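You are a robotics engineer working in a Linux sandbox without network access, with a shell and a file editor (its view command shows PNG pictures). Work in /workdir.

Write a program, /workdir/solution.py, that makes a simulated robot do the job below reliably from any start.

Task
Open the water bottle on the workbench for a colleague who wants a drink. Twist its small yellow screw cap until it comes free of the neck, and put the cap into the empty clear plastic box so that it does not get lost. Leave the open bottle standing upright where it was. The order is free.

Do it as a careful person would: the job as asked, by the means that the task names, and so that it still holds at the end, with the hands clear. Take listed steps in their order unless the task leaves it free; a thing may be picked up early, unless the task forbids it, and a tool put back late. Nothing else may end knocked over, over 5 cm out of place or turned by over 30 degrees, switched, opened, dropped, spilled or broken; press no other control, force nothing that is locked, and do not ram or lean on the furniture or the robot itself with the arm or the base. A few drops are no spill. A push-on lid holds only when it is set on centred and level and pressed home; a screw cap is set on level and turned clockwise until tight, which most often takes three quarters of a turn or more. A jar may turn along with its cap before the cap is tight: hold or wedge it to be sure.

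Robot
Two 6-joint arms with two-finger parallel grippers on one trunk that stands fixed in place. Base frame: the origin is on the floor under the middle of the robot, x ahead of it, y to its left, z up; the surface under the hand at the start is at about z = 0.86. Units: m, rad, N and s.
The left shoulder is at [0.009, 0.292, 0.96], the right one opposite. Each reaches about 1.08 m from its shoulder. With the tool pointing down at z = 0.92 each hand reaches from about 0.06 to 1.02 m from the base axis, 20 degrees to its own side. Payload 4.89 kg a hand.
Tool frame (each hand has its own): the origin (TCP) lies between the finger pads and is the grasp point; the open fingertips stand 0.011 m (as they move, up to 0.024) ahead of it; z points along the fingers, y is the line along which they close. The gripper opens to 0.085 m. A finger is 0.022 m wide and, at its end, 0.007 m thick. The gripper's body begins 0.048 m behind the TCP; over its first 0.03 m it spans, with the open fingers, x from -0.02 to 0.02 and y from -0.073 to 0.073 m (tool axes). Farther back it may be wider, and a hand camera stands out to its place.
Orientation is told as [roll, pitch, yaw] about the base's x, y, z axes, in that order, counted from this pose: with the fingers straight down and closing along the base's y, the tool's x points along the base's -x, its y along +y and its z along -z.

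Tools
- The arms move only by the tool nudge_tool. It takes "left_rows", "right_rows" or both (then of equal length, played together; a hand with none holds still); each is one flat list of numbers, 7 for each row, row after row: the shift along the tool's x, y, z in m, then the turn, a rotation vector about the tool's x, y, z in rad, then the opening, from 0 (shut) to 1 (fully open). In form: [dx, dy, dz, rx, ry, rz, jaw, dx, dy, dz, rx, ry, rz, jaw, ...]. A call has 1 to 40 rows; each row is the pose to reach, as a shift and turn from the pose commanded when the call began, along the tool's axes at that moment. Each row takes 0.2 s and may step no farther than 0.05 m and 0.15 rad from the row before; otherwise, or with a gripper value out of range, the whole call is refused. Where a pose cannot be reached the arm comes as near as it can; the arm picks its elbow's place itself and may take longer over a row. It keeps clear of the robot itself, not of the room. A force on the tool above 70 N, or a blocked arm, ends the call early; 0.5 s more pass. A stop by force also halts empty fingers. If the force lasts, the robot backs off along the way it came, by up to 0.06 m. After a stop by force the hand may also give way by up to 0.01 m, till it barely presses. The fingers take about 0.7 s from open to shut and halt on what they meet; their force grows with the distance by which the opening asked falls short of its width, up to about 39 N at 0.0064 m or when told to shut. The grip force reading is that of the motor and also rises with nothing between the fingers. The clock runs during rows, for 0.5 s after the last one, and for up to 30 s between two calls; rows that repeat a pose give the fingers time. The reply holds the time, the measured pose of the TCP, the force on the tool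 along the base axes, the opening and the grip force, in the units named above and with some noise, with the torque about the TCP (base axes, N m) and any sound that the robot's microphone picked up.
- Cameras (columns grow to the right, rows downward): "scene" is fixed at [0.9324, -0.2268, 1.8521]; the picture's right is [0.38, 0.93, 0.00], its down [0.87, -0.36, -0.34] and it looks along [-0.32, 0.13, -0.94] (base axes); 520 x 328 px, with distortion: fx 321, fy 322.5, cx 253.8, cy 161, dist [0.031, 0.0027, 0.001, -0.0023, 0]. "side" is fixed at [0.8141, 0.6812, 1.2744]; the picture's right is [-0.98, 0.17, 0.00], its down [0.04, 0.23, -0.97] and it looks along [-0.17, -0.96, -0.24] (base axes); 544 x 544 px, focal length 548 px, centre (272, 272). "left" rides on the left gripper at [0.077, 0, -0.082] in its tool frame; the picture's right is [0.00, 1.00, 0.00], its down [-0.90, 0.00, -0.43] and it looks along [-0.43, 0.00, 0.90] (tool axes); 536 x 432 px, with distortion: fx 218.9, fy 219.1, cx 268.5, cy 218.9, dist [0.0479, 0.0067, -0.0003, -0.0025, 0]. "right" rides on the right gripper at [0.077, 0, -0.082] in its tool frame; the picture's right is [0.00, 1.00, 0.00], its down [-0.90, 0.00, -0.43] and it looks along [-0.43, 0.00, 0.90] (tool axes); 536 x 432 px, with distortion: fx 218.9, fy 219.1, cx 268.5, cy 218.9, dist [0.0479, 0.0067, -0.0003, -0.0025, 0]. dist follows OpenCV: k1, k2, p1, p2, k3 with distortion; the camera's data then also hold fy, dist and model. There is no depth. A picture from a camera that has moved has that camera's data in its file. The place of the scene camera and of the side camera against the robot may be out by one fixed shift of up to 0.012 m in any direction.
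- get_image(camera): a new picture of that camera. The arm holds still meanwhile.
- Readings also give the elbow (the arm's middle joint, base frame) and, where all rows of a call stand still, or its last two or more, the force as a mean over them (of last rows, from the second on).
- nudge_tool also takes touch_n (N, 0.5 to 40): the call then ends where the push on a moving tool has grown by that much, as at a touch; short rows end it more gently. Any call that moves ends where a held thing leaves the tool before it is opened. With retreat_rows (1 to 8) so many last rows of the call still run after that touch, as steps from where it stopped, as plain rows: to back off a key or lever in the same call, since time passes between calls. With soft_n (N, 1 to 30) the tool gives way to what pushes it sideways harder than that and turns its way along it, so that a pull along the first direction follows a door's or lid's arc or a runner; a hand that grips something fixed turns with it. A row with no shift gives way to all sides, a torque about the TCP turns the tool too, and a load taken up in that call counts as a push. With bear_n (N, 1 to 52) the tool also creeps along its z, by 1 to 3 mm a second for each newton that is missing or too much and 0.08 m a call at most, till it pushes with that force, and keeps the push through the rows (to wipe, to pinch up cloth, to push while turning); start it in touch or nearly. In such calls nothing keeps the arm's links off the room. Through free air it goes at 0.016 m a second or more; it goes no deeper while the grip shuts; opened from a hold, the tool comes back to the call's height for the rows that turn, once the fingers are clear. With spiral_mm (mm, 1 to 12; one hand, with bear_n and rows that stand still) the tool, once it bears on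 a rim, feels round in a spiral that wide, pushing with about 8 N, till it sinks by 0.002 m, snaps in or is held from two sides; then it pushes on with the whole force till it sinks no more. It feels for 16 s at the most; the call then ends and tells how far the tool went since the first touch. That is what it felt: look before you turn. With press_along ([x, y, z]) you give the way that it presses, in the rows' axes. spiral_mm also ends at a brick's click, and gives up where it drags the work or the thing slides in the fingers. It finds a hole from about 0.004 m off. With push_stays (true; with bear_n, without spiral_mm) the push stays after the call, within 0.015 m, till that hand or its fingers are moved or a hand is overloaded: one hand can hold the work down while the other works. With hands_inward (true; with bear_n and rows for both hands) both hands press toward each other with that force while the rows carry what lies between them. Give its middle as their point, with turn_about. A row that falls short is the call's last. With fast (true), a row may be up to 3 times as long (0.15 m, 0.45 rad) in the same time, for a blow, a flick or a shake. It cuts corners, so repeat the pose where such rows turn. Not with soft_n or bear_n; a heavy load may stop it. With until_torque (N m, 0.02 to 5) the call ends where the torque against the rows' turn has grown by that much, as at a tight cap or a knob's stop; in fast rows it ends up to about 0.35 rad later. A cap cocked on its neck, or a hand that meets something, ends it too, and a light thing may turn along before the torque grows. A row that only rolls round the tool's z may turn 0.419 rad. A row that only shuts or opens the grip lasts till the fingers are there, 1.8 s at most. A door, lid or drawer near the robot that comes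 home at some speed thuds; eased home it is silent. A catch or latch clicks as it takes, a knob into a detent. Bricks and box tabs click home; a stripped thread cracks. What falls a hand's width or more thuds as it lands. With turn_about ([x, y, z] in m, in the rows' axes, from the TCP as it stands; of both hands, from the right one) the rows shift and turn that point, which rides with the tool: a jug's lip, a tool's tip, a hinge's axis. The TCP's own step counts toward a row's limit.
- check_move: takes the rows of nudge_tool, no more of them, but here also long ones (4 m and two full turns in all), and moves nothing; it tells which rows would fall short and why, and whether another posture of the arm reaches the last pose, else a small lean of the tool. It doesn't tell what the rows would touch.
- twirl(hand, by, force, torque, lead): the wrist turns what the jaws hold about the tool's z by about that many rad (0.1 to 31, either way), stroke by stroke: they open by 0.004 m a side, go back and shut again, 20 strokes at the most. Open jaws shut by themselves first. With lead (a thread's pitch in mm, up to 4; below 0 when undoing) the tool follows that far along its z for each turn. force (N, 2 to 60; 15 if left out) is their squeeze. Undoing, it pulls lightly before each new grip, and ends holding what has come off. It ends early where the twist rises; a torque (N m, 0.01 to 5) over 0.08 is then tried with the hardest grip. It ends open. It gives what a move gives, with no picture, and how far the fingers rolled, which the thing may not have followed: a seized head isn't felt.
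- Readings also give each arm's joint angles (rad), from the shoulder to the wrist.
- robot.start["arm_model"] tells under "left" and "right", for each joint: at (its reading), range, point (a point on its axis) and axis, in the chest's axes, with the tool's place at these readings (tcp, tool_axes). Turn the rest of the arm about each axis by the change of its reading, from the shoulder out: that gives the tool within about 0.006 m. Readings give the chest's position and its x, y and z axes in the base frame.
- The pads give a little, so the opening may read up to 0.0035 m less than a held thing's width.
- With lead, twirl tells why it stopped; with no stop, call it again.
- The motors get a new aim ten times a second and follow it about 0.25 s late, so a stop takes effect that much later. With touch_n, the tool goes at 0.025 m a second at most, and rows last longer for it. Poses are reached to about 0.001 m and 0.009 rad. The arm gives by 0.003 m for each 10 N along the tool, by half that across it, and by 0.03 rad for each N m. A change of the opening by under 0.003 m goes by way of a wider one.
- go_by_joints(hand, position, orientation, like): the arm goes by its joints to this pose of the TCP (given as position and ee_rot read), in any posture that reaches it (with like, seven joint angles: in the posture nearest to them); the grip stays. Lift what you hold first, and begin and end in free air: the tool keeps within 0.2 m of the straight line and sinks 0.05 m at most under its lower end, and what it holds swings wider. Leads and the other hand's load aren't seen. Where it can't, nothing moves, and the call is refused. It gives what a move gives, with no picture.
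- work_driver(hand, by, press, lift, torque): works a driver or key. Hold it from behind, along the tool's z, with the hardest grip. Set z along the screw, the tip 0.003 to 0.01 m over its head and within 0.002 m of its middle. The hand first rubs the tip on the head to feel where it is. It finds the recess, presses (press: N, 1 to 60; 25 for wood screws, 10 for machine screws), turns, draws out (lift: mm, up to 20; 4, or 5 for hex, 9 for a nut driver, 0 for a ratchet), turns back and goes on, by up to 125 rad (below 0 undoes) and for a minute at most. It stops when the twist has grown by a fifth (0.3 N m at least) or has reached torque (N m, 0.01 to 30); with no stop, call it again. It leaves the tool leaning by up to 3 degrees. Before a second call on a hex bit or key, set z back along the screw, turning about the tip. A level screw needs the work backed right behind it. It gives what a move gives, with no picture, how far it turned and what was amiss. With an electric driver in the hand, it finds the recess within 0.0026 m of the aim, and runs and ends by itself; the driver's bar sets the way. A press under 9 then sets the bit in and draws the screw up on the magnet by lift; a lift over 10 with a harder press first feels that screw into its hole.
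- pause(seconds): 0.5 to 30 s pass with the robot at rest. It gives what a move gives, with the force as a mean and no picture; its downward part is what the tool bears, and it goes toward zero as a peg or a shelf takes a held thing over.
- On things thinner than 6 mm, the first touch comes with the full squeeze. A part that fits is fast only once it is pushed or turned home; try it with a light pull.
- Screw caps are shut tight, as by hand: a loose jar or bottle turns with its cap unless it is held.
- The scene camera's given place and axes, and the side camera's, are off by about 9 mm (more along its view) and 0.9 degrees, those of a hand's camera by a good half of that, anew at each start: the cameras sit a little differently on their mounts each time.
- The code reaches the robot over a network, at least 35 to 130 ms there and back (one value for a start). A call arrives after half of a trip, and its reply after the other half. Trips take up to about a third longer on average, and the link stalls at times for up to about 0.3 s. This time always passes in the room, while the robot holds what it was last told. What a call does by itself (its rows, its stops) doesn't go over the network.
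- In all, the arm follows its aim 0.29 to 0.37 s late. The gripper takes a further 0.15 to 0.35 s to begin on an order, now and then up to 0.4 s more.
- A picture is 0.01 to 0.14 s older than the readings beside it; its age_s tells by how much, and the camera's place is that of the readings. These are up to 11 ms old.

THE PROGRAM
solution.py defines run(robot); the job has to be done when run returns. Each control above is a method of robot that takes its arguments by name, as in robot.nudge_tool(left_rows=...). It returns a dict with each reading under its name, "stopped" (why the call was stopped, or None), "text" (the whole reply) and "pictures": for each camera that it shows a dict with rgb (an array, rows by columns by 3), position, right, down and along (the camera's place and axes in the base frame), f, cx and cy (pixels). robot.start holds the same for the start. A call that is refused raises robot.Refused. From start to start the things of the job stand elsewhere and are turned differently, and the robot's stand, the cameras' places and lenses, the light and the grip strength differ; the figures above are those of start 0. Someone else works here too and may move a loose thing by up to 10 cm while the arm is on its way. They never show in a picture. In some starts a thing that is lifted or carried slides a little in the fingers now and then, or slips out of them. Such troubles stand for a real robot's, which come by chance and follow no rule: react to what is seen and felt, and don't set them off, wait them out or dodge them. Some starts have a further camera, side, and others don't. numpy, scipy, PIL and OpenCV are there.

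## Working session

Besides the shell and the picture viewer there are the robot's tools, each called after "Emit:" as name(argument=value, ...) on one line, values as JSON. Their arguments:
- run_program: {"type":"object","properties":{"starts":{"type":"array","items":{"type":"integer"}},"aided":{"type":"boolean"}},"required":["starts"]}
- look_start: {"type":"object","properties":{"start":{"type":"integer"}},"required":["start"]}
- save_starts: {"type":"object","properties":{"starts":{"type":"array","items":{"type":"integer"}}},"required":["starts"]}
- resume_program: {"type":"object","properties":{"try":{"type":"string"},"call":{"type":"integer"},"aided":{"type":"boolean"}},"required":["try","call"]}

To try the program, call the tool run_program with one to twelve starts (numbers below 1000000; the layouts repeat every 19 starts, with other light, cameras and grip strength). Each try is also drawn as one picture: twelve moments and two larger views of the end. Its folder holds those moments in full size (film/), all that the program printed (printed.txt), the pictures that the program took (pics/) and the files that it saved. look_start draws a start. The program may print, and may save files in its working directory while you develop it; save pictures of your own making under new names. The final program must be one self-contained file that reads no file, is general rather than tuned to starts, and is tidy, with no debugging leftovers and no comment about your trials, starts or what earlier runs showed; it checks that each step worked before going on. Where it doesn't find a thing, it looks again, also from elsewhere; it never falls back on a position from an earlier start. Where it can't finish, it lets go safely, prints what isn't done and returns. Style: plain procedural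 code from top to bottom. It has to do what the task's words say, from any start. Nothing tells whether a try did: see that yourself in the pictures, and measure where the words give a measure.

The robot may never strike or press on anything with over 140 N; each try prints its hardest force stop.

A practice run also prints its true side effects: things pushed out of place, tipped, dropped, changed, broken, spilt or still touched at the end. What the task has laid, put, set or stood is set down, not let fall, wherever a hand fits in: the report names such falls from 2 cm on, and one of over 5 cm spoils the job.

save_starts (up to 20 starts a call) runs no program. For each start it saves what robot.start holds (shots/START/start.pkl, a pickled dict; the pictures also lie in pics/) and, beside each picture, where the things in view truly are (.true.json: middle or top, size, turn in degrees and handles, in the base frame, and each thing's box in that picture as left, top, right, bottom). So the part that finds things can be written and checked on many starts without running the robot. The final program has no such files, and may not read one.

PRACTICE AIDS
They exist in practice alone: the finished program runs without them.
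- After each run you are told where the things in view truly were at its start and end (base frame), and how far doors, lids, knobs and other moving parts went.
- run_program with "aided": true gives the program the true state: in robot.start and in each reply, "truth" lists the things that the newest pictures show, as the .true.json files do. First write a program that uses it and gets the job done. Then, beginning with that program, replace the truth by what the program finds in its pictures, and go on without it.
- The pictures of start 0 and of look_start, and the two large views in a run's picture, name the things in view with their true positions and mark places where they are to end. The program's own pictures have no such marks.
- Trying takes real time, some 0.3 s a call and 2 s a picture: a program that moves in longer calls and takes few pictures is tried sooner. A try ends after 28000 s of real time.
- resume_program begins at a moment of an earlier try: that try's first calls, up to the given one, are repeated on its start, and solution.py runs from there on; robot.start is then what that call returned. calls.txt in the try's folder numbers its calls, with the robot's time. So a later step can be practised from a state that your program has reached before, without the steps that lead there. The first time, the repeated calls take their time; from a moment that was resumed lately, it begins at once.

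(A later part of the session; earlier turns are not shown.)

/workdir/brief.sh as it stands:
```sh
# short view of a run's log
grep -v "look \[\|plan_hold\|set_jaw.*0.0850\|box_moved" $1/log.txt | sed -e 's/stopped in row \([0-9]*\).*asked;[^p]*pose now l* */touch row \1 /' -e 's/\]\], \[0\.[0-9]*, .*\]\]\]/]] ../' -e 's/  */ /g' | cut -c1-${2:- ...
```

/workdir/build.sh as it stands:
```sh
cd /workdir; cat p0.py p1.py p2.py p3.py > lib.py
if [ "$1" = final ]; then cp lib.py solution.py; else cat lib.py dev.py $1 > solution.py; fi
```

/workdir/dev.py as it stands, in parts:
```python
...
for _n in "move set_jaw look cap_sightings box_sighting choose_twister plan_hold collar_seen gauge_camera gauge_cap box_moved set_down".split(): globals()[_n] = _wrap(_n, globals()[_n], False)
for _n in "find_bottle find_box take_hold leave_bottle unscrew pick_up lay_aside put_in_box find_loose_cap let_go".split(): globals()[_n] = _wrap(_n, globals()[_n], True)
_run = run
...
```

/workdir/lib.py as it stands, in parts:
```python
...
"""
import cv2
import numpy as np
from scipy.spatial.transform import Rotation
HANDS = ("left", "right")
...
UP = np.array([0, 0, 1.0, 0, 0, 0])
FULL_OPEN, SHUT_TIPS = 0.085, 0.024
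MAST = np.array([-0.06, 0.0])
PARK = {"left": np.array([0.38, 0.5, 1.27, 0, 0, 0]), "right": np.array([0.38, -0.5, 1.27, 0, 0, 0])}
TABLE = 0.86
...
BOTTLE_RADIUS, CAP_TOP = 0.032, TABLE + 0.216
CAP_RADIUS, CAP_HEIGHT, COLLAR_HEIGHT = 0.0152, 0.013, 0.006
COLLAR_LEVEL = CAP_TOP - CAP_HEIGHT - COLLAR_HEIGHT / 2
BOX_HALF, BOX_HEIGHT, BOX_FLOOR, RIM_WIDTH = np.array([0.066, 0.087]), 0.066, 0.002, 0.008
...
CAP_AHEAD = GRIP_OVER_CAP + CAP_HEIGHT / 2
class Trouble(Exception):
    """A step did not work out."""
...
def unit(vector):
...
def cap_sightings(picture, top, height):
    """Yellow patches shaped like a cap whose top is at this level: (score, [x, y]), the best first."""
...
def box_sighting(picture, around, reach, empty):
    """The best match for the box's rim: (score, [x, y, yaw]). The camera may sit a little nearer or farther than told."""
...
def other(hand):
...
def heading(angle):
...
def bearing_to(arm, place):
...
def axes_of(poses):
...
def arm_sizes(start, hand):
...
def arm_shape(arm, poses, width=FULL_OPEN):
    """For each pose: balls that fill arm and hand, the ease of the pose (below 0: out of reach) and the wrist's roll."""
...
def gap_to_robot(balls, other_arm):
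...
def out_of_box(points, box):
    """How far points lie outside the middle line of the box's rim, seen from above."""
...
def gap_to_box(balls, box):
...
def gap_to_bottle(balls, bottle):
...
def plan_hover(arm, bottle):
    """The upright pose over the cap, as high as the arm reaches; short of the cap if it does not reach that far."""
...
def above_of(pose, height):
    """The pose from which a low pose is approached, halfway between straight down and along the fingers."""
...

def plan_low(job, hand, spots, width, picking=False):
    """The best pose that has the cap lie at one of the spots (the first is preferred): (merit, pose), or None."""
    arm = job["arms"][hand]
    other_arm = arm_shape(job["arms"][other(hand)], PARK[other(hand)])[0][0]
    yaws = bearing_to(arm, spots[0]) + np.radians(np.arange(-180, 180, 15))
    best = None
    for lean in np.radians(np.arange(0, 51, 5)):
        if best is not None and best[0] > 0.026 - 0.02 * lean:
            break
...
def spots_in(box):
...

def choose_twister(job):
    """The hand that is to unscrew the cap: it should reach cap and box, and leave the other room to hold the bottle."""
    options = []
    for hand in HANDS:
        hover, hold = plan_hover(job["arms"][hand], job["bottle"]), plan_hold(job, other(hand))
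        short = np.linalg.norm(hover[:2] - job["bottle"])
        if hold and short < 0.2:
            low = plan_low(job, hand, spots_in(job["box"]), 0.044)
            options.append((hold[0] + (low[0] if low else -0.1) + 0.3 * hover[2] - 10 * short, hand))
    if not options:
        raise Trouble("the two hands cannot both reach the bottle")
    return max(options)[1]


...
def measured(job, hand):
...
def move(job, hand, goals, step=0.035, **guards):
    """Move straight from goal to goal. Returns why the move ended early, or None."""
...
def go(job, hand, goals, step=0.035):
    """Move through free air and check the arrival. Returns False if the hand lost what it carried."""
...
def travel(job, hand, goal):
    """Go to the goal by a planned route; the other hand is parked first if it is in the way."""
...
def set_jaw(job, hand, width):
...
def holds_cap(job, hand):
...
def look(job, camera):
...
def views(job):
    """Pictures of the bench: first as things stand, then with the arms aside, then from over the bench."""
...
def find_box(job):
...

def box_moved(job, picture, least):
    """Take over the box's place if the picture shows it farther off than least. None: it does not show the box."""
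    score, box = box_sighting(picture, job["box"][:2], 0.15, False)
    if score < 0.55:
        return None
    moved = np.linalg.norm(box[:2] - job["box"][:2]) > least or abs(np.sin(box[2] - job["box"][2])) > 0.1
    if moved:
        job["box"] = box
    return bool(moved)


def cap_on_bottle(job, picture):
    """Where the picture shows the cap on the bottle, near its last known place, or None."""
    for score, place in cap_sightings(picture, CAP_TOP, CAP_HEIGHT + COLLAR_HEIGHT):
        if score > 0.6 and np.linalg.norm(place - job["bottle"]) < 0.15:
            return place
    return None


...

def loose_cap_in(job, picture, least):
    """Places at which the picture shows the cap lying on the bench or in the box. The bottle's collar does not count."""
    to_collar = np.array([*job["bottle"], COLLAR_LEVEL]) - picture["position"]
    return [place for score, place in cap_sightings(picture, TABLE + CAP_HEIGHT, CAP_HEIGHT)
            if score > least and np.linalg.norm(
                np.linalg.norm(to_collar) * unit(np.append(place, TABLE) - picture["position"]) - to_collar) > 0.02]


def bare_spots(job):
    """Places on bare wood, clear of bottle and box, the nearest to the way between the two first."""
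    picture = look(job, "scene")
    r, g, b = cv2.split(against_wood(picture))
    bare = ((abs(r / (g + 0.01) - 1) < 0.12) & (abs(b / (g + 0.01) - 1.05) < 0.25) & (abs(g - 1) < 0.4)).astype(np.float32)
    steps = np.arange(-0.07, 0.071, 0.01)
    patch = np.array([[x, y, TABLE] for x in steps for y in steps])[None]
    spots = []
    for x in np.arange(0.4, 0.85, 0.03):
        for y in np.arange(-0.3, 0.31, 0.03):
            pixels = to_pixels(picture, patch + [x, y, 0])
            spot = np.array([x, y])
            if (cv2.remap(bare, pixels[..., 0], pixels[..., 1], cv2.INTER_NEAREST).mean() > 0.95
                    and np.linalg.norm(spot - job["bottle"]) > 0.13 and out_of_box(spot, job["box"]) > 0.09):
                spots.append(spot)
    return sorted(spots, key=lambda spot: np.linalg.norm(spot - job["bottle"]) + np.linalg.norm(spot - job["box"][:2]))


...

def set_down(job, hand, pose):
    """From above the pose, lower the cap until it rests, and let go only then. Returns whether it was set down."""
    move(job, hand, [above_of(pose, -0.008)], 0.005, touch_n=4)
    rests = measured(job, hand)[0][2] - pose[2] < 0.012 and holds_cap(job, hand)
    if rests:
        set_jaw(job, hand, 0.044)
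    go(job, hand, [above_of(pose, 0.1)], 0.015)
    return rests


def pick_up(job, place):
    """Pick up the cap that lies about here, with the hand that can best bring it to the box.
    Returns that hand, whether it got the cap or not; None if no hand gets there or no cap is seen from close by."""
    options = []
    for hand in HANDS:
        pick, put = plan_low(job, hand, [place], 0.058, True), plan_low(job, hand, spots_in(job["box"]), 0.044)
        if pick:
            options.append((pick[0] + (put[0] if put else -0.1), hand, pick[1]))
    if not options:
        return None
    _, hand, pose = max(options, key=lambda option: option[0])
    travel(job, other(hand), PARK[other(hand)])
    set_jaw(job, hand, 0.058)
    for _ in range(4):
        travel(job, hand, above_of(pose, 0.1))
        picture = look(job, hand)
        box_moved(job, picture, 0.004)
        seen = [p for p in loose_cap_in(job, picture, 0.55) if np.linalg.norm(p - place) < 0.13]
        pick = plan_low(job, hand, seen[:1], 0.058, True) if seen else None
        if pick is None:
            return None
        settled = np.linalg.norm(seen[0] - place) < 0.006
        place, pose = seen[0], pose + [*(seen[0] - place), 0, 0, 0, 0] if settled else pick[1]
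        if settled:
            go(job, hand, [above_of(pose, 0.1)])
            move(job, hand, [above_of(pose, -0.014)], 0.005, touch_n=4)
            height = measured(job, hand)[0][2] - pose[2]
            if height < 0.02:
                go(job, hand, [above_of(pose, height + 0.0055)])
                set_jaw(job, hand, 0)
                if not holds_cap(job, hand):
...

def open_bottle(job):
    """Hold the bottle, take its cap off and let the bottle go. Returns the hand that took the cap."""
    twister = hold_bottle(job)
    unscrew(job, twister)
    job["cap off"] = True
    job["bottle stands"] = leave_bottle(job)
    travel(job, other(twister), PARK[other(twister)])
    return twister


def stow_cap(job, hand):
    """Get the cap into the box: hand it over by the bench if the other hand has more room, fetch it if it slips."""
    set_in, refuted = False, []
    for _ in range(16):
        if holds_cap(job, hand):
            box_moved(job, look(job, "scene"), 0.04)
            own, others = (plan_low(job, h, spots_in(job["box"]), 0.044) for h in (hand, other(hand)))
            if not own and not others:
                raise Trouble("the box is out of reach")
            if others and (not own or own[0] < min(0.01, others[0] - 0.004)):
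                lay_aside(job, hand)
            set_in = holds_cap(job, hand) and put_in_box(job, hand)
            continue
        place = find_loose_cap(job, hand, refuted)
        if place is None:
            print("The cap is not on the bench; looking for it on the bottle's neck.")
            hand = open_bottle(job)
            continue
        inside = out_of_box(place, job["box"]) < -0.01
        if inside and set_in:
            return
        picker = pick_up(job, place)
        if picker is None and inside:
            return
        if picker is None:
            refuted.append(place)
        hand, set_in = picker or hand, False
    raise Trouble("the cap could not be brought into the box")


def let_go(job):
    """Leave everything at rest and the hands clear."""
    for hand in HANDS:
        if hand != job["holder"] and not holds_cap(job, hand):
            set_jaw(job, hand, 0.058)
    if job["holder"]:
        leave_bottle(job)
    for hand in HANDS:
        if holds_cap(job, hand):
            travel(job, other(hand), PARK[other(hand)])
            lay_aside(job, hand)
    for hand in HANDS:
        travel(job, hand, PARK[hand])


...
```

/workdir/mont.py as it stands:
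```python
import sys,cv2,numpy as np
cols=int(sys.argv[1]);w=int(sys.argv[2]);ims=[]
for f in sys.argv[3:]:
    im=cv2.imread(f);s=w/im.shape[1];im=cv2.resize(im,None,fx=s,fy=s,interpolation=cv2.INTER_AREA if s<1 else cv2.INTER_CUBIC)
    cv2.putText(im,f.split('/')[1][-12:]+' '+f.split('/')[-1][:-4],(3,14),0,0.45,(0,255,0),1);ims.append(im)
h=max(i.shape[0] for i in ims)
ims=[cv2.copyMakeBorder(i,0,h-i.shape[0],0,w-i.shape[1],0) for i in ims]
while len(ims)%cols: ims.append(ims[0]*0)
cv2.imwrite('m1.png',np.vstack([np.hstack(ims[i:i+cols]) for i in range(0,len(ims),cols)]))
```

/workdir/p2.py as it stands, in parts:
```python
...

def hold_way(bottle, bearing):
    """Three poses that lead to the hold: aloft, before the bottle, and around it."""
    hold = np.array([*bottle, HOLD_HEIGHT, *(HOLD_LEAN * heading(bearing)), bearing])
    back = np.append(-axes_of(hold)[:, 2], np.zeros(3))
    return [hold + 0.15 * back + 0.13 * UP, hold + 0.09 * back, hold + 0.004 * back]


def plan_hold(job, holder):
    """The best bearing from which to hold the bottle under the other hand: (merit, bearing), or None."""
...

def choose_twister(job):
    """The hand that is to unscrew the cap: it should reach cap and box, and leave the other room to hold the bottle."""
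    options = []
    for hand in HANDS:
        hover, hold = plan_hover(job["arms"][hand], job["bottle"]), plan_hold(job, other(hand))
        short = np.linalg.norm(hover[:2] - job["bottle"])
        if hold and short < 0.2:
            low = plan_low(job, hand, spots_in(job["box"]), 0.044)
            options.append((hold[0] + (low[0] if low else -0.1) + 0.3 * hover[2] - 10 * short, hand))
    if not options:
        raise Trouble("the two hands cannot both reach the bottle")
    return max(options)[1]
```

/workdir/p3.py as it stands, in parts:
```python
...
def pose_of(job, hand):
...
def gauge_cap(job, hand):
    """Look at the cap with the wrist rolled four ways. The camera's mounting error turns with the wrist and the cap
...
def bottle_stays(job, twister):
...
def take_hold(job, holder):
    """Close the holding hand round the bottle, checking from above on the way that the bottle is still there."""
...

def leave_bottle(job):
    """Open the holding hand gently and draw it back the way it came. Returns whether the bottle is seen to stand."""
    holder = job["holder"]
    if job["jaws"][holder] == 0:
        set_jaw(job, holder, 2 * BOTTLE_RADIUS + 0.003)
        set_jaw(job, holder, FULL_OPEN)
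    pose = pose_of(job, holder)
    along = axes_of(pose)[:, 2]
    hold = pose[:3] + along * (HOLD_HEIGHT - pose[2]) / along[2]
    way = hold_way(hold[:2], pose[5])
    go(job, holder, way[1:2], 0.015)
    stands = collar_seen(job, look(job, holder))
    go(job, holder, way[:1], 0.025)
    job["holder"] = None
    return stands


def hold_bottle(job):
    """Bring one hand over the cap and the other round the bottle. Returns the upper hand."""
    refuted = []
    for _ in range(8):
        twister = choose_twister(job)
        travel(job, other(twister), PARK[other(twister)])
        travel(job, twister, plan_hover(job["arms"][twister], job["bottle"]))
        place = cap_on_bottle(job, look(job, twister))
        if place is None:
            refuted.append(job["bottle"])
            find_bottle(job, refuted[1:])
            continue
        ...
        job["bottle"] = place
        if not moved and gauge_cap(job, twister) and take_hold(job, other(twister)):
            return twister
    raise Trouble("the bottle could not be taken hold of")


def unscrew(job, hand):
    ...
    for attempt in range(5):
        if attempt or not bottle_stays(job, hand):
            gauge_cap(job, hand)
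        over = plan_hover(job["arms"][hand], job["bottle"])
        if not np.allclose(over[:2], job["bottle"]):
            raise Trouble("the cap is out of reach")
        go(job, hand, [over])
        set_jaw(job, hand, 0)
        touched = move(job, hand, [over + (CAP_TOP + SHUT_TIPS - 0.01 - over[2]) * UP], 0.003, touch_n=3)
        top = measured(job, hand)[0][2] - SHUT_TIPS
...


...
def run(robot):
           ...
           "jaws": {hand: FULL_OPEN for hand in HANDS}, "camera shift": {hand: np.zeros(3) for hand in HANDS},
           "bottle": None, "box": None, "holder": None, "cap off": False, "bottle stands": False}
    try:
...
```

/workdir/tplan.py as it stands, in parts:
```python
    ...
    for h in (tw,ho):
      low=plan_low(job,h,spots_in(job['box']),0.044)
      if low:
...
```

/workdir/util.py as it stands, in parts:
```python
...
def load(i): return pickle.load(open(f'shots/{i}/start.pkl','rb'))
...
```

View /workdir/m1.png

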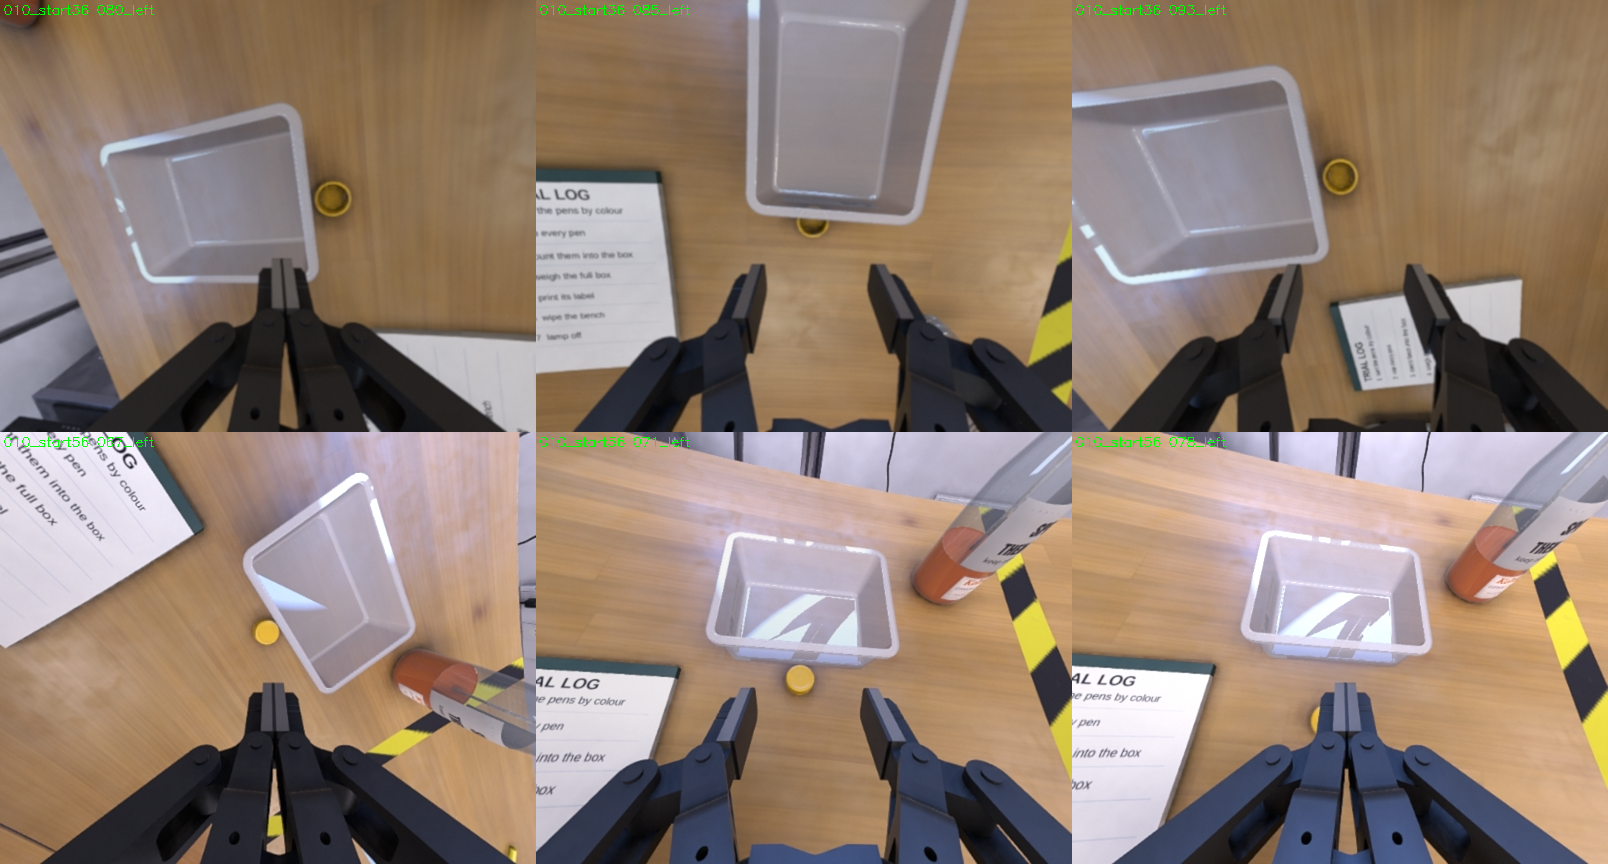

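```bash
cd /workdir && python3 - <<'E'
s=open('p0.py').read()
s=s.replace("FULL_OPEN, SHUT_TIPS = 0.085, 0.024\n","FULL_OPEN, PICK_OPEN, RELEASE_OPEN, SHUT_TIPS = 0.085, 0.058, 0.044, 0.024\nHAND_CAMERA = np.array([0.077, 0, -0.082])\n")
open('p0.py','w').write(s)

s=open('p2.py').read()
old=s[s.index("def plan_low"):s.index("def choose_twister")]
new='''def rim_hides(box, spots, cameras):
    """Whether the box's rim or wall lies between these cameras and these spots on the bench."""
    crossing = spots + (cameras[:, :2] - spots) * BOX_HEIGHT / (cameras[:, 2:] - TABLE)
    return out_of_box(crossing, box) * np.sign(out_of_box(spots, box)) < 0.015


def plan_low(job, hand, spots, picking):
    """The best pose for setting the cap down on one of the spots (the first is preferred) or for picking it up there:
    (merit, pose), or None."""
    arm, width = job["arms"][hand], PICK_OPEN if picking else RELEASE_OPEN
    other_arm = arm_shape(job["arms"][other(hand)], PARK[other(hand)])[0][0]
    yaws = bearing_to(arm, spots[0]) + np.radians(np.arange(-180, 180, 15))
    best = None
    for lean in np.radians(np.arange(0, 51, 5)):
        if best is not None and best[0] > 0.026 - 0.02 * lean:
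            break
        leans = lean * heading(np.radians(np.arange(0, 360 if lean else 1, 20)))
        z = TABLE + BOX_FLOOR + CAP_HEIGHT / 2 * np.cos(lean) + CAP_RADIUS * np.sin(lean)
        poses = np.array([[*spot, z, *tilt, yaw] for spot in spots for tilt in leans for yaw in yaws])
        targets, axes = poses[:, :2].copy(), axes_of(poses)
        poses[:, :3] -= CAP_AHEAD * axes[:, :, 2]
        camera_low, finger_low = np.maximum(-axes[:, 2, 0], 0), abs(axes[:, 2, 1])
        merit = -0.02 * (lean + camera_low) - 0.01 * finger_low - 0.05 * np.linalg.norm(targets - spots[0], axis=1)
        if picking:
            poses[:, :2] += 0.007 * axes[:, :2, 2]
            merit -= 0.005 * rim_hides(job["box"], targets, above_of(poses, 0.1)[:, :3] + axes @ HAND_CAMERA)
        keep = np.flatnonzero(finger_low < (0.12 if picking else 0.45))
        room = np.full(len(poses), 0.028)
        for height in (0.1, 0, 0.03, 0.06):
            if len(keep):
                balls, ease, roll, _ = arm_shape(arm, above_of(poses[keep], height), width)
                gap = np.minimum(gap_to_box(balls, job["box"]) + 0.012, gap_to_bottle(balls, job["bottle"]))
                room[keep] = np.minimum(room[keep], gap)
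                merit[keep] -= 0.0003 * abs(roll)
                keep = keep[(ease > 0) & (gap > 0.015)]
        merit += room
        for k in keep[np.argsort(-merit[keep])][:40]:
            if best is None or merit[k] > best[0]:
                balls = arm_shape(arm, np.array([poses[k], above_of(poses[k], 0.1)]), width)[0]
                if gap_to_robot(balls, other_arm).min() > 0.02:
                    best = (merit[k], poses[k])
    return best


def plan_pick(job, hand, place):
    return plan_low(job, hand, [place], True)


def plan_put(job, hand):
    box = job["box"]
    return plan_low(job, hand, [box[:2] + u * heading(box[2]) + v * heading(box[2] + np.pi / 2)
                                for u in (0, -0.02, 0.02) for v in (0, -0.02, 0.02, -0.04, 0.04)], False)


'''
s=s.replace(old,new).replace('low = plan_low(job, hand, spots_in(job["box"]), 0.044)','put = plan_put(job, hand)').replace("(low[0] if low else -0.1)","(put[0] if put else -0.1)")
open('p2.py','w').write(s)

s=open('p3.py').read()
old=s[s.index("def box_moved"):s.index("def cap_on_bottle")]
new='''def box_moved(job, picture, least):
    """Take over the box's place if the picture shows it farther off than least. None: it does not show the box."""
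    score, box = box_sighting(picture, job["box"][:2], 0.15, False)
    shift, turn = np.linalg.norm(box[:2] - job["box"][:2]), abs(np.sin(box[2] - job["box"][2]))
    if score < (0.7 if shift > 0.04 or turn > 0.25 else 0.55):
        return None
    if shift > least or turn > 0.1:
        job["box"] = box
        return True
    return False


'''
s=s.replace(old,new)
old=s[s.index("def loose_cap_in"):s.index("def bare_spots")]
new='''def loose_caps(job, picture):
    """Sightings of the cap lying on the bench or in the box. The bottle's collar does not count."""
    to_collar = np.array([*job["bottle"], COLLAR_LEVEL]) - picture["position"]
    return [(score, place) for score, place in cap_sightings(picture, TABLE + CAP_HEIGHT, CAP_HEIGHT)
            if np.linalg.norm(unit(np.append(place, TABLE) - picture["position"]) - unit(to_collar)) * np.linalg.norm(to_collar) > 0.02]


'''
s=s.replace(old,new)
old=s[s.index("def set_down"):s.index("def open_bottle")]
new='''def set_down(job, hand, pose):
    """From above the pose, lower the cap until it rests, and let go only then. Returns whether it was set down."""
    move(job, hand, [above_of(pose, -0.008)], 0.005, touch_n=4)
    rests = measured(job, hand)[0][2] - pose[2] < 0.016 and holds_cap(job, hand)
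    if rests:
        set_jaw(job, hand, RELEASE_OPEN)
    go(job, hand, [above_of(pose, 0.1)], 0.015)
    return rests


def grip_lying_cap(job, hand, pose):
    """Feel for the surface on both sides of the cap, shut the fingers just clear of it, and rise again."""
    go(job, hand, [above_of(pose, 0.1)])
    move(job, hand, [above_of(pose, -0.014)], 0.005, touch_n=4)
    height = measured(job, hand)[0][2] - pose[2]
    if height < 0.02:
        go(job, hand, [above_of(pose, height + 0.002 + 0.0033 * np.cos(np.linalg.norm(pose[3:5])))])
        set_jaw(job, hand, 0)
        if not holds_cap(job, hand):
            set_jaw(job, hand, PICK_OPEN)
    go(job, hand, [above_of(pose, 0.1)], 0.015)


def pick_up(job, place, well_seen):
    """Try to pick up the cap that lies about here, with the hand that can best bring it to the box.
    Returns that hand, or None if neither can get there."""
    options = []
    for hand in HANDS:
        pick, put = plan_pick(job, hand, place), plan_put(job, hand)
        if pick:
            options.append((pick[0] + (put[0] if put else -0.1), hand, pick[1]))
    if not options:
        return None
    _, hand, pose = max(options, key=lambda option: option[0])
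    travel(job, other(hand), PARK[other(hand)])
    set_jaw(job, hand, PICK_OPEN)
    for _ in range(4):
        travel(job, hand, above_of(pose, 0.1))
        picture = look(job, hand)
        box_shifted = box_moved(job, picture, 0.006)
        near = [(score, p) for score, p in loose_caps(job, picture) if np.linalg.norm(p - place) < (0.13 if score > 0.65 else 0.04)]
        if not near:
            break
        score, seen = near[0]
        shift = np.zeros(2) if well_seen and score < 0.75 else seen - place
        place, well_seen = place + shift, well_seen or score > 0.75
        if np.linalg.norm(shift) < 0.006 and not box_shifted:
            grip_lying_cap(job, hand, pose + [*shift, 0, 0, 0, 0])
            break
        pick = plan_pick(job, hand, place)
        if pick is None:
            break
        pose = pick[1]
    return hand


def lay_aside(job, hand):
    """Set the cap down on a bare spot of the bench that both hands reach."""
    for spot in bare_spots(job)[:60]:
        plans = [plan_pick(job, h, spot) for h in (hand, other(hand))]
        if all(plan and plan[0] > 0.02 for plan in plans):
            if travel(job, hand, above_of(plans[0][1], 0.1)):
                set_down(job, hand, plans[0][1])
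            return


def put_in_box(job, hand):
    """Carry the cap over the box, look where the box is now, and set the cap on its floor. Returns whether it did."""
    found_again = False
    for _ in range(5):
        put = plan_put(job, hand)
        if put is None or not travel(job, hand, above_of(put[1], 0.1)):
            return False
        moved = box_moved(job, look(job, hand), 0.004)
        if moved is None and not found_again:
            find_box(job)
            found_again = True
        elif not moved:
            return set_down(job, hand, put[1])
    return False


def find_loose_cap(job, hand, missed):
    """Where the cap lies and whether it was seen well, or None. Places at which two tries have failed are passed over."""
    if job["jaws"][hand] == 0:
        set_jaw(job, hand, PICK_OPEN)
    for picture in chain([look(job, hand)], views(job)):
        close_by = picture["position"][2] < TABLE + 0.4
        for score, place in loose_caps(job, picture):
            if score > 0.62 and sum(np.linalg.norm(place - p) < 0.02 for p in missed) < 2:
                box_moved(job, picture, 0.004 if close_by else 0.04)
                return place, close_by and score > 0.75
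    return None


'''
s=s.replace(old,new)
old=s[s.index("def stow_cap"):s.index("def let_go")]
new='''def stow_cap(job, hand):
    """Get the cap into the box: hand it over by the bench if the other hand has more room, fetch it if it slips."""
    set_in, missed = False, []
    for _ in range(20):
        if holds_cap(job, hand):
            box_moved(job, look(job, "scene"), 0.04)
            own, others = plan_put(job, hand), plan_put(job, other(hand))
            if not own and not others:
                raise Trouble("the box is out of reach")
            if others and (not own or own[0] < min(0.01, others[0] - 0.004)):
                lay_aside(job, hand)
            set_in, missed = holds_cap(job, hand) and put_in_box(job, hand), []
            continue
        sighting = find_loose_cap(job, hand, missed)
        if sighting is None:
            print("The cap is not seen on the bench; it may have fallen back onto the neck.")
            hand = open_bottle(job)
            continue
        inside = out_of_box(sighting[0], job["box"]) < -0.01
        if inside and (set_in or len(missed) > 1):
            return
        hand, set_in = pick_up(job, *sighting) or hand, False
        missed.append(sighting[0])
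    raise Trouble("the cap could not be brought into the box")


'''
s=s.replace(old,new).replace("set_jaw(job, hand, 0.058)","set_jaw(job, hand, PICK_OPEN)")
open('p3.py','w').write(s)
s=open('p0.py').read().replace("import cv2\n","from itertools import chain\n\nimport cv2\n")
open('p0.py','w').write(s)
s=open('tplan.py').read().replace("plan_low(job,h,spots_in(job['box']),0.044)","plan_put(job,h)")
open('tplan.py','w').write(s)
E
sh build.sh; python3 -m pyflakes lib.py 2>/dev/null; nproc
cat > tmc.py <<'E'
from util import load
from lib import *
import sys
from multiprocessing import Pool
np.set_printoptions(precision=3,suppress=True,linewidth=200)
s=load(0)
def one(k):
    r=np.random.default_rng(k)
    while 1:
        b=r.uniform([0.29,-0.22],[0.88,0.22]); x=r.uniform([0.48,-0.22,0],[1.0,0.26,np.pi])
        if np.linalg.norm(b-x[:2])>0.155 and x[0]>b[0]-0.1: break
    job=dict(now=s,arms={h:arm_sizes(s,h) for h in HANDS},bottle=b,box=x)
    try: tw=choose_twister(job)
    except Trouble: return 'nohands',b,x
    if not np.allclose(plan_hover(job['arms'][tw],b)[:2],b): return 'far',b,x
    if plan_put(job,tw): return 'ok',b,x
    return ('handover' if plan_put(job,other(tw)) else 'nobox'),b,x
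R=Pool(4).map(one,range(int(sys.argv[1])))
from collections import Counter
print(Counter(r[0] for r in R))
for r in sorted(R,key=lambda r:r[0]):
    if r[0] not in('ok','handover'): print(*r)
E
OMP_NUM_THREADS=1 timeout 560 python3 tmc.py 300
```

```text
2
Counter({'ok': 270, 'handover': 16, 'far': 14})
far [0.846 0.005] [ 0.988 -0.181  1.908]
far [0.721 0.085] [ 0.97  -0.191  2.169]
far [ 0.859 -0.169] [0.877 0.048 0.189]
far [0.854 0.102] [ 0.906 -0.151  2.377]
far [0.861 0.002] [0.763 0.154 0.951]
far [ 0.85 -0.05] [0.782 0.222 0.026]
far [0.851 0.177] [ 0.838 -0.182  2.424]
far [0.795 0.017] [0.965 0.148 1.948]
far [ 0.81  -0.036] [0.858 0.225 0.351]
far [ 0.799 -0.049] [ 0.998 -0.066  2.8  ]
far [0.845 0.132] [ 0.839 -0.207  0.394]
far [ 0.605 -0.209] [0.96  0.037 2.393]
far [0.84  0.085] [ 0.845 -0.177  1.676]
far [ 0.848 -0.036] [ 0.799 -0.216  0.738]
```

```bash
cd /workdir && python3 - <<'E'
s=open('p2.py').read()
old=s[s.index("def choose_twister"):]
new='''def choose_twister(job):
    """The hand that is to unscrew the cap: it should reach cap and box, and leave the other room to hold the bottle."""
    options = []
    for hand in HANDS:
        hover, hold = plan_hover(job["arms"][hand], job["bottle"]), plan_hold(job, other(hand))
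        short = np.linalg.norm(hover[:2] - job["bottle"])
        if hold and short < 0.12:
            put = plan_put(job, hand)
            options.append((hold[0] + (put[0] if put else -0.1) + 0.3 * hover[2] - 50 * short, hand))
    if not options:
        raise Trouble("the two hands cannot both reach the bottle")
    return max(options)[1]
'''
s=s.replace(old,new)
s=s.replace('''def hold_way(''','''def reaches_cap(job, hand):
    return np.allclose(plan_hover(job["arms"][hand], job["bottle"])[:2], job["bottle"])


def hold_way(''')
open('p2.py','w').write(s)

s=open('p3.py').read()
s=s.replace('''def leave_bottle(job):
    """Open the holding hand gently and draw it back the way it came. Returns whether the bottle is seen to stand."""
    holder = job["holder"]
''','''def shift_bottle(job, shift):
    """Lift the held bottle just off the bench and stand it down again this far away."""
    holder = job["holder"]
    start = pose_of(job, holder)
    goal = start + [*shift, 0, 0, 0, 0]
    go(job, holder, [start + 0.006 * UP, goal + 0.006 * UP], 0.005)
    move(job, holder, [goal - 0.002 * UP], 0.002, touch_n=7)
    job["bottle"], job["bottle shift"] = job["bottle"] + shift, job["bottle shift"] + shift


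def bring_within_reach(job, twister):
    """Have the holding hand bring the bottle near enough for the other, along a way that is clear of the box."""
    arm = job["arms"][twister]
    for length in np.arange(0.02, 0.16, 0.01):
        for turn in (0, 0.4, -0.4, 0.8, -0.8):
            shift = -length * heading(bearing_to(arm, job["bottle"]) + turn)
            way = pose_of(job, job["holder"]) + np.linspace(0, 1, 8)[:, None] * [*shift, 0, 0, 0, 0]
            balls, ease, _, _ = arm_shape(job["arms"][job["holder"]], way)
            if (plan_hover(arm, job["bottle"] + shift)[2] > CAP_TOP + 0.045 and ease.min() > 0
                    and gap_to_box(balls, job["box"]).min() > 0.008 and out_of_box(way, job["box"]).min() > BOTTLE_RADIUS + 0.015):
                return shift_bottle(job, shift)
    raise Trouble("the cap is out of reach")


def leave_bottle(job):
    """Stand the bottle where it was, open the hand gently and draw it back. Returns whether the bottle is seen to stand."""
    holder = job["holder"]
    if job["bottle shift"].any():
        shift_bottle(job, -job["bottle shift"])
''')
s=s.replace('''        if not moved and gauge_cap(job, twister) and take_hold(job, other(twister)):
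            return twister
''','''        if moved or not gauge_cap(job, twister):
            continue
        if (reaches_cap(job, twister) or choose_twister(job) == twister) and take_hold(job, other(twister)):
            return twister
''')
s=s.replace('''        if attempt or not bottle_stays(job, hand):
            gauge_cap(job, hand)
        over = plan_hover(job["arms"][hand], job["bottle"])
        if not np.allclose(over[:2], job["bottle"]):
            raise Trouble("the cap is out of reach")
''','''        if attempt or not bottle_stays(job, hand):
            gauge_cap(job, hand)
        if not reaches_cap(job, hand):
            bring_within_reach(job, hand)
            continue
        over = plan_hover(job["arms"][hand], job["bottle"])
''')
s=s.replace('''"bottle": None, "box": None,''','''"bottle": None, "bottle shift": np.zeros(2), "box": None,''')
open('p3.py','w').write(s)
s=open('dev.py').read().replace("take_hold leave_bottle","take_hold shift_bottle grip_lying_cap leave_bottle")
open('dev.py','w').write(s)
E
cat > inj_far.py <<'E'
_ph = plan_hover
def plan_hover(arm, bottle):
    return _ph({**arm, "fore": arm["fore"] - 0.06}, bottle)
E
sh build.sh inj_far.py
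```

```text
(no output)
```

Emit:
run_program(starts=[0,19,38])

```text
start 0: the program ran to its end; ended at 65 s after 36 calls; force stops 0; side effects: none; picture: runs/011_start0/film.png
truly, at the start (base frame, m): water bottle middle [0.841, -0.179, 0.966], turned -14.0 degrees; lid middle [0.841, -0.179, 1.07], turned -14.0 degrees; plastic box middle [0.913, -0.017, 0.893], turned -30.0 degrees
truly, at the end (base frame, m): water bottle middle [0.841, -0.179, 0.966], turned -14.0 degrees; lid middle [0.841, -0.179, 1.07], turned -14.0 degrees; plastic box middle [0.913, -0.017, 0.893], turned -30.0 degrees
Not done: the bottle is not open and the cap is not in the box (the bottle was not found).

start 19: the program ran to its end; ended at 99 s after 61 calls; force stops 0; side effects: none; picture: runs/011_start19/film.png
truly, at the start (base frame, m): water bottle middle [0.841, -0.179, 0.966], turned -13.0 degrees; lid middle [0.841, -0.179, 1.07], turned -14.0 degrees; plastic box middle [0.913, -0.017, 0.893], turned -30.0 degrees
truly, at the end (base frame, m): water bottle middle [0.841, -0.179, 0.966], turned -13.0 degrees; lid middle [0.841, -0.179, 1.07], turned -14.0 degrees; plastic box middle [0.913, -0.017, 0.893], turned -30.0 degrees
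truly, parts that move: spray trigger turns from 0 (shut) to 17 (open) degrees: -0 at the start, -0 to -0 on the way, -0 at the end
Not done: the bottle is not open and the cap is not in the box (the bottle was not found).

start 38: the program ran to its end; ended at 198 s after 81 calls; force stops 0; side effects: none; picture: runs/011_start38/film.png
truly, at the start (base frame, m): water bottle middle [0.841, -0.179, 0.966], turned -14.0 degrees; lid middle [0.841, -0.179, 1.07], turned -14.0 degrees; plastic box middle [0.913, -0.017, 0.893], turned -30.0 degrees
truly, at the end (base frame, m): water bottle middle [0.84, -0.18, 0.966], turned -13.0 degrees; lid middle [0.914, -0.016, 0.87], turned -29.0 degrees; plastic box middle [0.913, -0.017, 0.893], turned -30.0 degrees
truly, parts that move: spray trigger turns from 0 (shut) to 17 (open) degrees: -0 at the start, -0 to -0 on the way, -0 at the end
Done: the bottle stands open and its cap lies in the box.
```

```bash
cd /workdir && sh brief.sh runs/011_start0 | head -24; echo ...; sh brief.sh runs/011_start19 | head -24;  echo ...; sh brief.sh runs/011_start38 | sed -n '1,/> lay_aside/p' | grep -v box_sigh| head -70; python3 mont.py 3 536 $(ls runs/011_start0/pics/0*right.png | sed -n 2,3p) $(ls runs/011_start19/pics/0*right.png | sed -n 2,5p)
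```

```text
> find_bottle []
t=0.0 cap_sightings -> [[0.9316, [ 0.8286 -0.1792]] .. 
t=0.0 find_bottle -> None 
> find_box []
t=0.0 box_sighting -> [1.0000, [ 0.8972 -0.0167 2.5918]] 
t=0.0 find_box -> None 
t=0.0 choose_twister -> right 
t=4.9 move [left] -> None pos [0.3809, 0.5002, 1.271] F [0.4, 1.0, 0.0] open 0.0853
t=8.0 move [right] -> None pos [0.7769, -0.1963, 1.1093] F [0.2, -0.2, 0.1] open 0.085
t=8.0 cap_sightings -> [[0.5889, [ 0.8343 -0.1849]] .. 
> find_bottle [[]]
t=8.0 cap_sightings -> [[0.9184, [ 0.8286 -0.1795]] .. 
t=8.0 find_bottle -> None 
t=8.0 choose_twister -> right 
t=8.0 cap_sightings -> [[0.5834, [ 0.8348 -0.1851]] .. 
> find_bottle [[[ 0.8286 -0.1795]]]
t=8.0 cap_sightings -> [[0.9375, [ 0.829 -0.1797]] .. 
t=8.0 cap_sightings -> [[0.3314, [0.7056 0.0444]]] 
t=8.0 cap_sightings -> [[0.5844, [ 0.8347 -0.1851]] .. 
t=14.1 move [right] -> None pos [0.3794, -0.4981, 1.2717] F [0.4, -0.3, -0.1] open 0.085
t=15.3 move [right] -> None pos [0.3795, -0.5003, 1.2697] F [-1.1, -0.3, -0.5] open 0.085
t=15.3 cap_sightings -> [[0.9265, [ 0.8289 -0.1795]] .. 
t=18.9 move [left] -> None pos [0.4981, 0.0993, 1.2987] F [-0.8, -0.6, -0.3] open 0.0853
t=20.1 move [left] -> None pos [0.5009, 0.1007, 1.2999] F [-0.5, 0.1, -0.4] open 0.0853
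...
> find_bottle []
t=0.0 cap_sightings -> [[0.9625, [ 0.8518 -0.1795]] .. 
t=0.0 find_bottle -> None 
> find_box []
t=0.0 box_sighting -> [0.9991, [ 0.9215 -0.0117 2.6442]] 
t=0.0 find_box -> None 
t=0.0 choose_twister -> right 
t=4.6 move [left] -> None pos [0.3802, 0.5006, 1.2706] F [-0.2, -0.1, 0.7] open 0.0855
t=8.2 move [right] -> None pos [0.7805, -0.2012, 1.1104] F [1.3, 0.8, 0.0] open 0.085
t=8.2 cap_sightings -> [[0.4656, [ 0.826 -0.1833]] .. 
> find_bottle [[]]
t=8.2 cap_sightings -> [[0.4772, [ 0.4252 -0.2636]] .. 
t=8.2 cap_sightings -> [] 
t=8.2 cap_sightings -> [[0.4820, [ 0.8265 -0.1836]] .. 
t=12.5 move [right] -> None pos [0.3782, -0.4988, 1.2726] F [0.1, 1.2, 0.7] open 0.085
t=13.6 move [right] -> None pos [0.3806, -0.5006, 1.2698] F [0.3, -0.9, -0.2] open 0.085
t=13.6 cap_sightings -> [[0.9582, [ 0.8518 -0.1795]] .. 
t=13.6 find_bottle -> None 
t=13.6 choose_twister -> right 
t=18.6 move [right] -> None pos [0.7812, -0.2052, 1.1068] F [0.2, -0.5, 0.0] open 0.085
t=19.7 move [right] -> None pos [0.7797, -0.2007, 1.1115] F [-0.1, 0.9, -1.0] open 0.085
t=19.7 cap_sightings -> [[0.4660, [ 0.826 -0.1836]] .. 
> find_bottle [[[ 0.8518 -0.1795]]]
t=19.7 cap_sightings -> [[0.4775, [ 0.4253 -0.264 ]] .. 
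...
> find_bottle []
t=0.0 cap_sightings -> [[0.9328, [ 0.8282 -0.163 ]] .. 
t=0.0 find_bottle -> None 
> find_box []
t=0.0 find_box -> None 
t=0.0 choose_twister -> right 
t=4.7 move [left] -> None pos [0.3799, 0.4999, 1.2698] F [0.1, -0.3, 0.6] open 0.0852
t=7.2 move [right] -> None pos [0.7711, -0.1811, 1.1104] F [0.4, -0.1, 0.1] open 0.0852
t=7.2 cap_sightings -> [[0.6394, [ 0.8417 -0.1767]] .. 
t=12.3 move [right] -> None pos [0.779, -0.1966, 1.1121] F [-0.2, 0.4, 0.3] open 0.0852
t=12.3 cap_sightings -> [[0.9515, [ 0.8377 -0.1776]] .. 
t=16.0 move [right] -> None pos [0.7803, -0.1958, 1.1103] F [0.5, -0.3, 0.1] open 0.0852
t=16.0 cap_sightings -> [[0.6078, [ 0.839 -0.1765]] .. 
t=19.9 move [right] -> None pos [0.78, -0.1966, 1.1113] F [-0.3, 0.4, -0.3] open 0.0852
t=19.9 cap_sightings -> [[0.7693, [ 0.8461 -0.1799]] .. 
t=23.7 move [right] -> None pos [0.7793, -0.1969, 1.111] F [-0.1, 0.5, 0.4] open 0.0852
t=23.7 cap_sightings -> [[0.9472, [ 0.8435 -0.1837]] .. 
t=23.7 gauge_cap -> True bottle [ 0.8415 -0.1806] shift [ 0.0021 -0.0038 0. ]
t=23.7 choose_twister -> right 
> take_hold [left]
t=31.0 move [left] -> None pos [0.7686, -0.0642, 1.1647] F [-0.5, 1.1, -0.2] open 0.0852
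t=33.0 move [left] -> None pos [0.7682, -0.0672, 1.1627] F [-0.4, -0.1, 0.0] open 0.0852
t=33.0 cap_sightings -> [[0.8176, [ 0.8372 -0.1731]]] 
t=33.0 gauge_camera -> None bottle [ 0.8415 -0.1806] shift [-0.0021 -0.0004 -0.0004]
t=33.0 cap_sightings -> [[0.9449, [ 0.8416 -0.1799]] .. 
t=36.3 move [left] -> None pos [0.7978, -0.1127, 1.0085] F [0.0, 0.0, 0.2] open 0.0852
t=36.3 cap_sightings -> [[0.9467, [ 0.8416 -0.1798]] .. 
t=39.2 move [left] -> None pos [0.8385, -0.1778, 0.9714] F [-0.1, -0.6, 1.0] open 0.0852
t=39.2 cap_sightings -> [[0.9466, [ 0.8416 -0.1798]] .. 
t=40.8 set_jaw [left, 0.0700] -> 0.0704 pos [0.8385, -0.1777, 0.9712] F [-1.3, -0.3, -0.2] open 0.0704
t=42.7 set_jaw [left, 0] -> 0.0585 pos [0.8386, -0.1771, 0.9717] F [-0.6, 1.8, 3.3] open 0.0585
t=42.7 take_hold -> True 
> unscrew [right]
t=42.7 cap_sightings -> [[0.9527, [ 0.8412 -0.1811]] .. 
> shift_bottle [[-0.0765 -0.0234]]
t=47.6 move [left] -> None pos [0.763, -0.2009, 0.9768] F [0.9, -0.8, -4.6] open 0.0585
t=49.3 move [left] {'touch_n': 7} -> None pos [0.7618, -0.2004, 0.9717] F [1.2, 0.3, 1.6] open 0.0585
t=49.3 shift_bottle -> None 
t=58.0 move [right] -> None pos [0.7652, -0.2036, 1.1358] F [0.0, -0.4, -0.4] open 0.0852
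t=58.0 cap_sightings -> [[0.9503, [ 0.7619 -0.2017]] .. 
t=61.7 move [right] -> None pos [0.7647, -0.2037, 1.1361] F [0.0, 0.3, 0.0] open 0.0852
t=61.7 cap_sightings -> [[0.9449, [ 0.7643 -0.2019]] .. 
t=65.6 move [right] -> None pos [0.7659, -0.2044, 1.1362] F [0.3, -0.1, 0.2] open 0.0852
t=65.6 cap_sightings -> [[0.9431, [ 0.764 -0.205]] .. 
t=69.4 move [right] -> None pos [0.7645, -0.2036, 1.1361] F [0.7, -0.5, -0.3] open 0.0852
t=69.4 cap_sightings -> [[0.9520, [ 0.7611 -0.2046]] .. 
t=69.4 gauge_cap -> True bottle [ 0.7628 -0.2033] shift [ 0.004 -0.0032 0. ]
t=74.7 move [right] -> None pos [0.763, -0.2038, 1.1357] F [-0.5, 0.2, -0.7] open 0.0852
t=76.6 set_jaw [right, 0] -> 0.0000 pos [0.7628, -0.2038, 1.136] F [0.3, -0.3, -1.0] open 0.0
t=80.1 move [right] {'touch_n': 3} -> touch row 14 pos [0.7624, -0.2031, 1.1002] F [0.8, -0.7, 0.9] open 0.0
t=81.2 move [right] -> None pos [0.7635, -0.2031, 1.1056] F [0.5, -0.4, 0.2] open 0.0
t=82.7 set_jaw [right, 0.0480] -> 0.0483 pos [0.763, -0.2033, 1.1058] F [0.0, -0.1, -0.2] open 0.0483
t=84.4 move [right] {'touch_n': 6} -> None pos [0.763, -0.2035, 1.0876] F [-0.9, 0.0, -0.9] open 0.0483
t=85.7 set_jaw [right, 0] -> 0.0312 pos [0.7633, -0.2035, 1.0877] F [0.0, 0.1, 0.5] open 0.0312
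 ! twirl ['fingers rolled: -5.76', 'strokes: 3', 'stopped: it has come off its thread and is still held'] [[-0.2, -0.3, -4.1]
t=110.1 set_jaw [right, 0] -> 0.0312 pos [0.7634, -0.2029, 1.0962] F [0.6, 0.1, -1.2] open 0.0312
t=112.6 move [right] {'touch_n': 8} -> None pos [0.763, -0.2034, 1.1357] F [0.4, -1.1, -0.6] open 0.0312
t=112.6 unscrew -> None 
> leave_bottle []
> shift_bottle [[0.0765 0.0234]]
t=117.1 move [left] -> None pos [0.8384, -0.177, 0.9783] F [0.5, -0.3, -2.7] open 0.0585
t=118.8 move [left] {'touch_n': 7} -> None pos [0.838, -0.1769, 0.9717] F [-1.0, 0.3, -3.5] open 0.0585
t=118.8 shift_bottle -> None 
t=120.1 set_jaw [left, 0.0670] -> 0.0671 pos [0.838, -0.177, 0.9709] F [-0.2, -1.1, 0.1] open 0.0671
t=123.5 move [left] -> None pos [0.7956, -0.1087, 1.0082] F [-0.2, 0.5, -0.2] open 0.085
t=123.5 collar_seen -> True 
t=126.0 move [left] -> None pos [0.7663, -0.0649, 1.163] F [0.5, -0.3, -0.5] open 0.085
t=126.0 leave_bottle -> True 
t=130.9 move [left] -> None pos [0.3824, 0.502, 1.27] F [-0.3, -0.1, 0.7] open 0.085
t=132.0 move [left] -> None pos [0.3807, 0.4997, 1.2701] F [0.4, -1.3, 0.3] open 0.085
```

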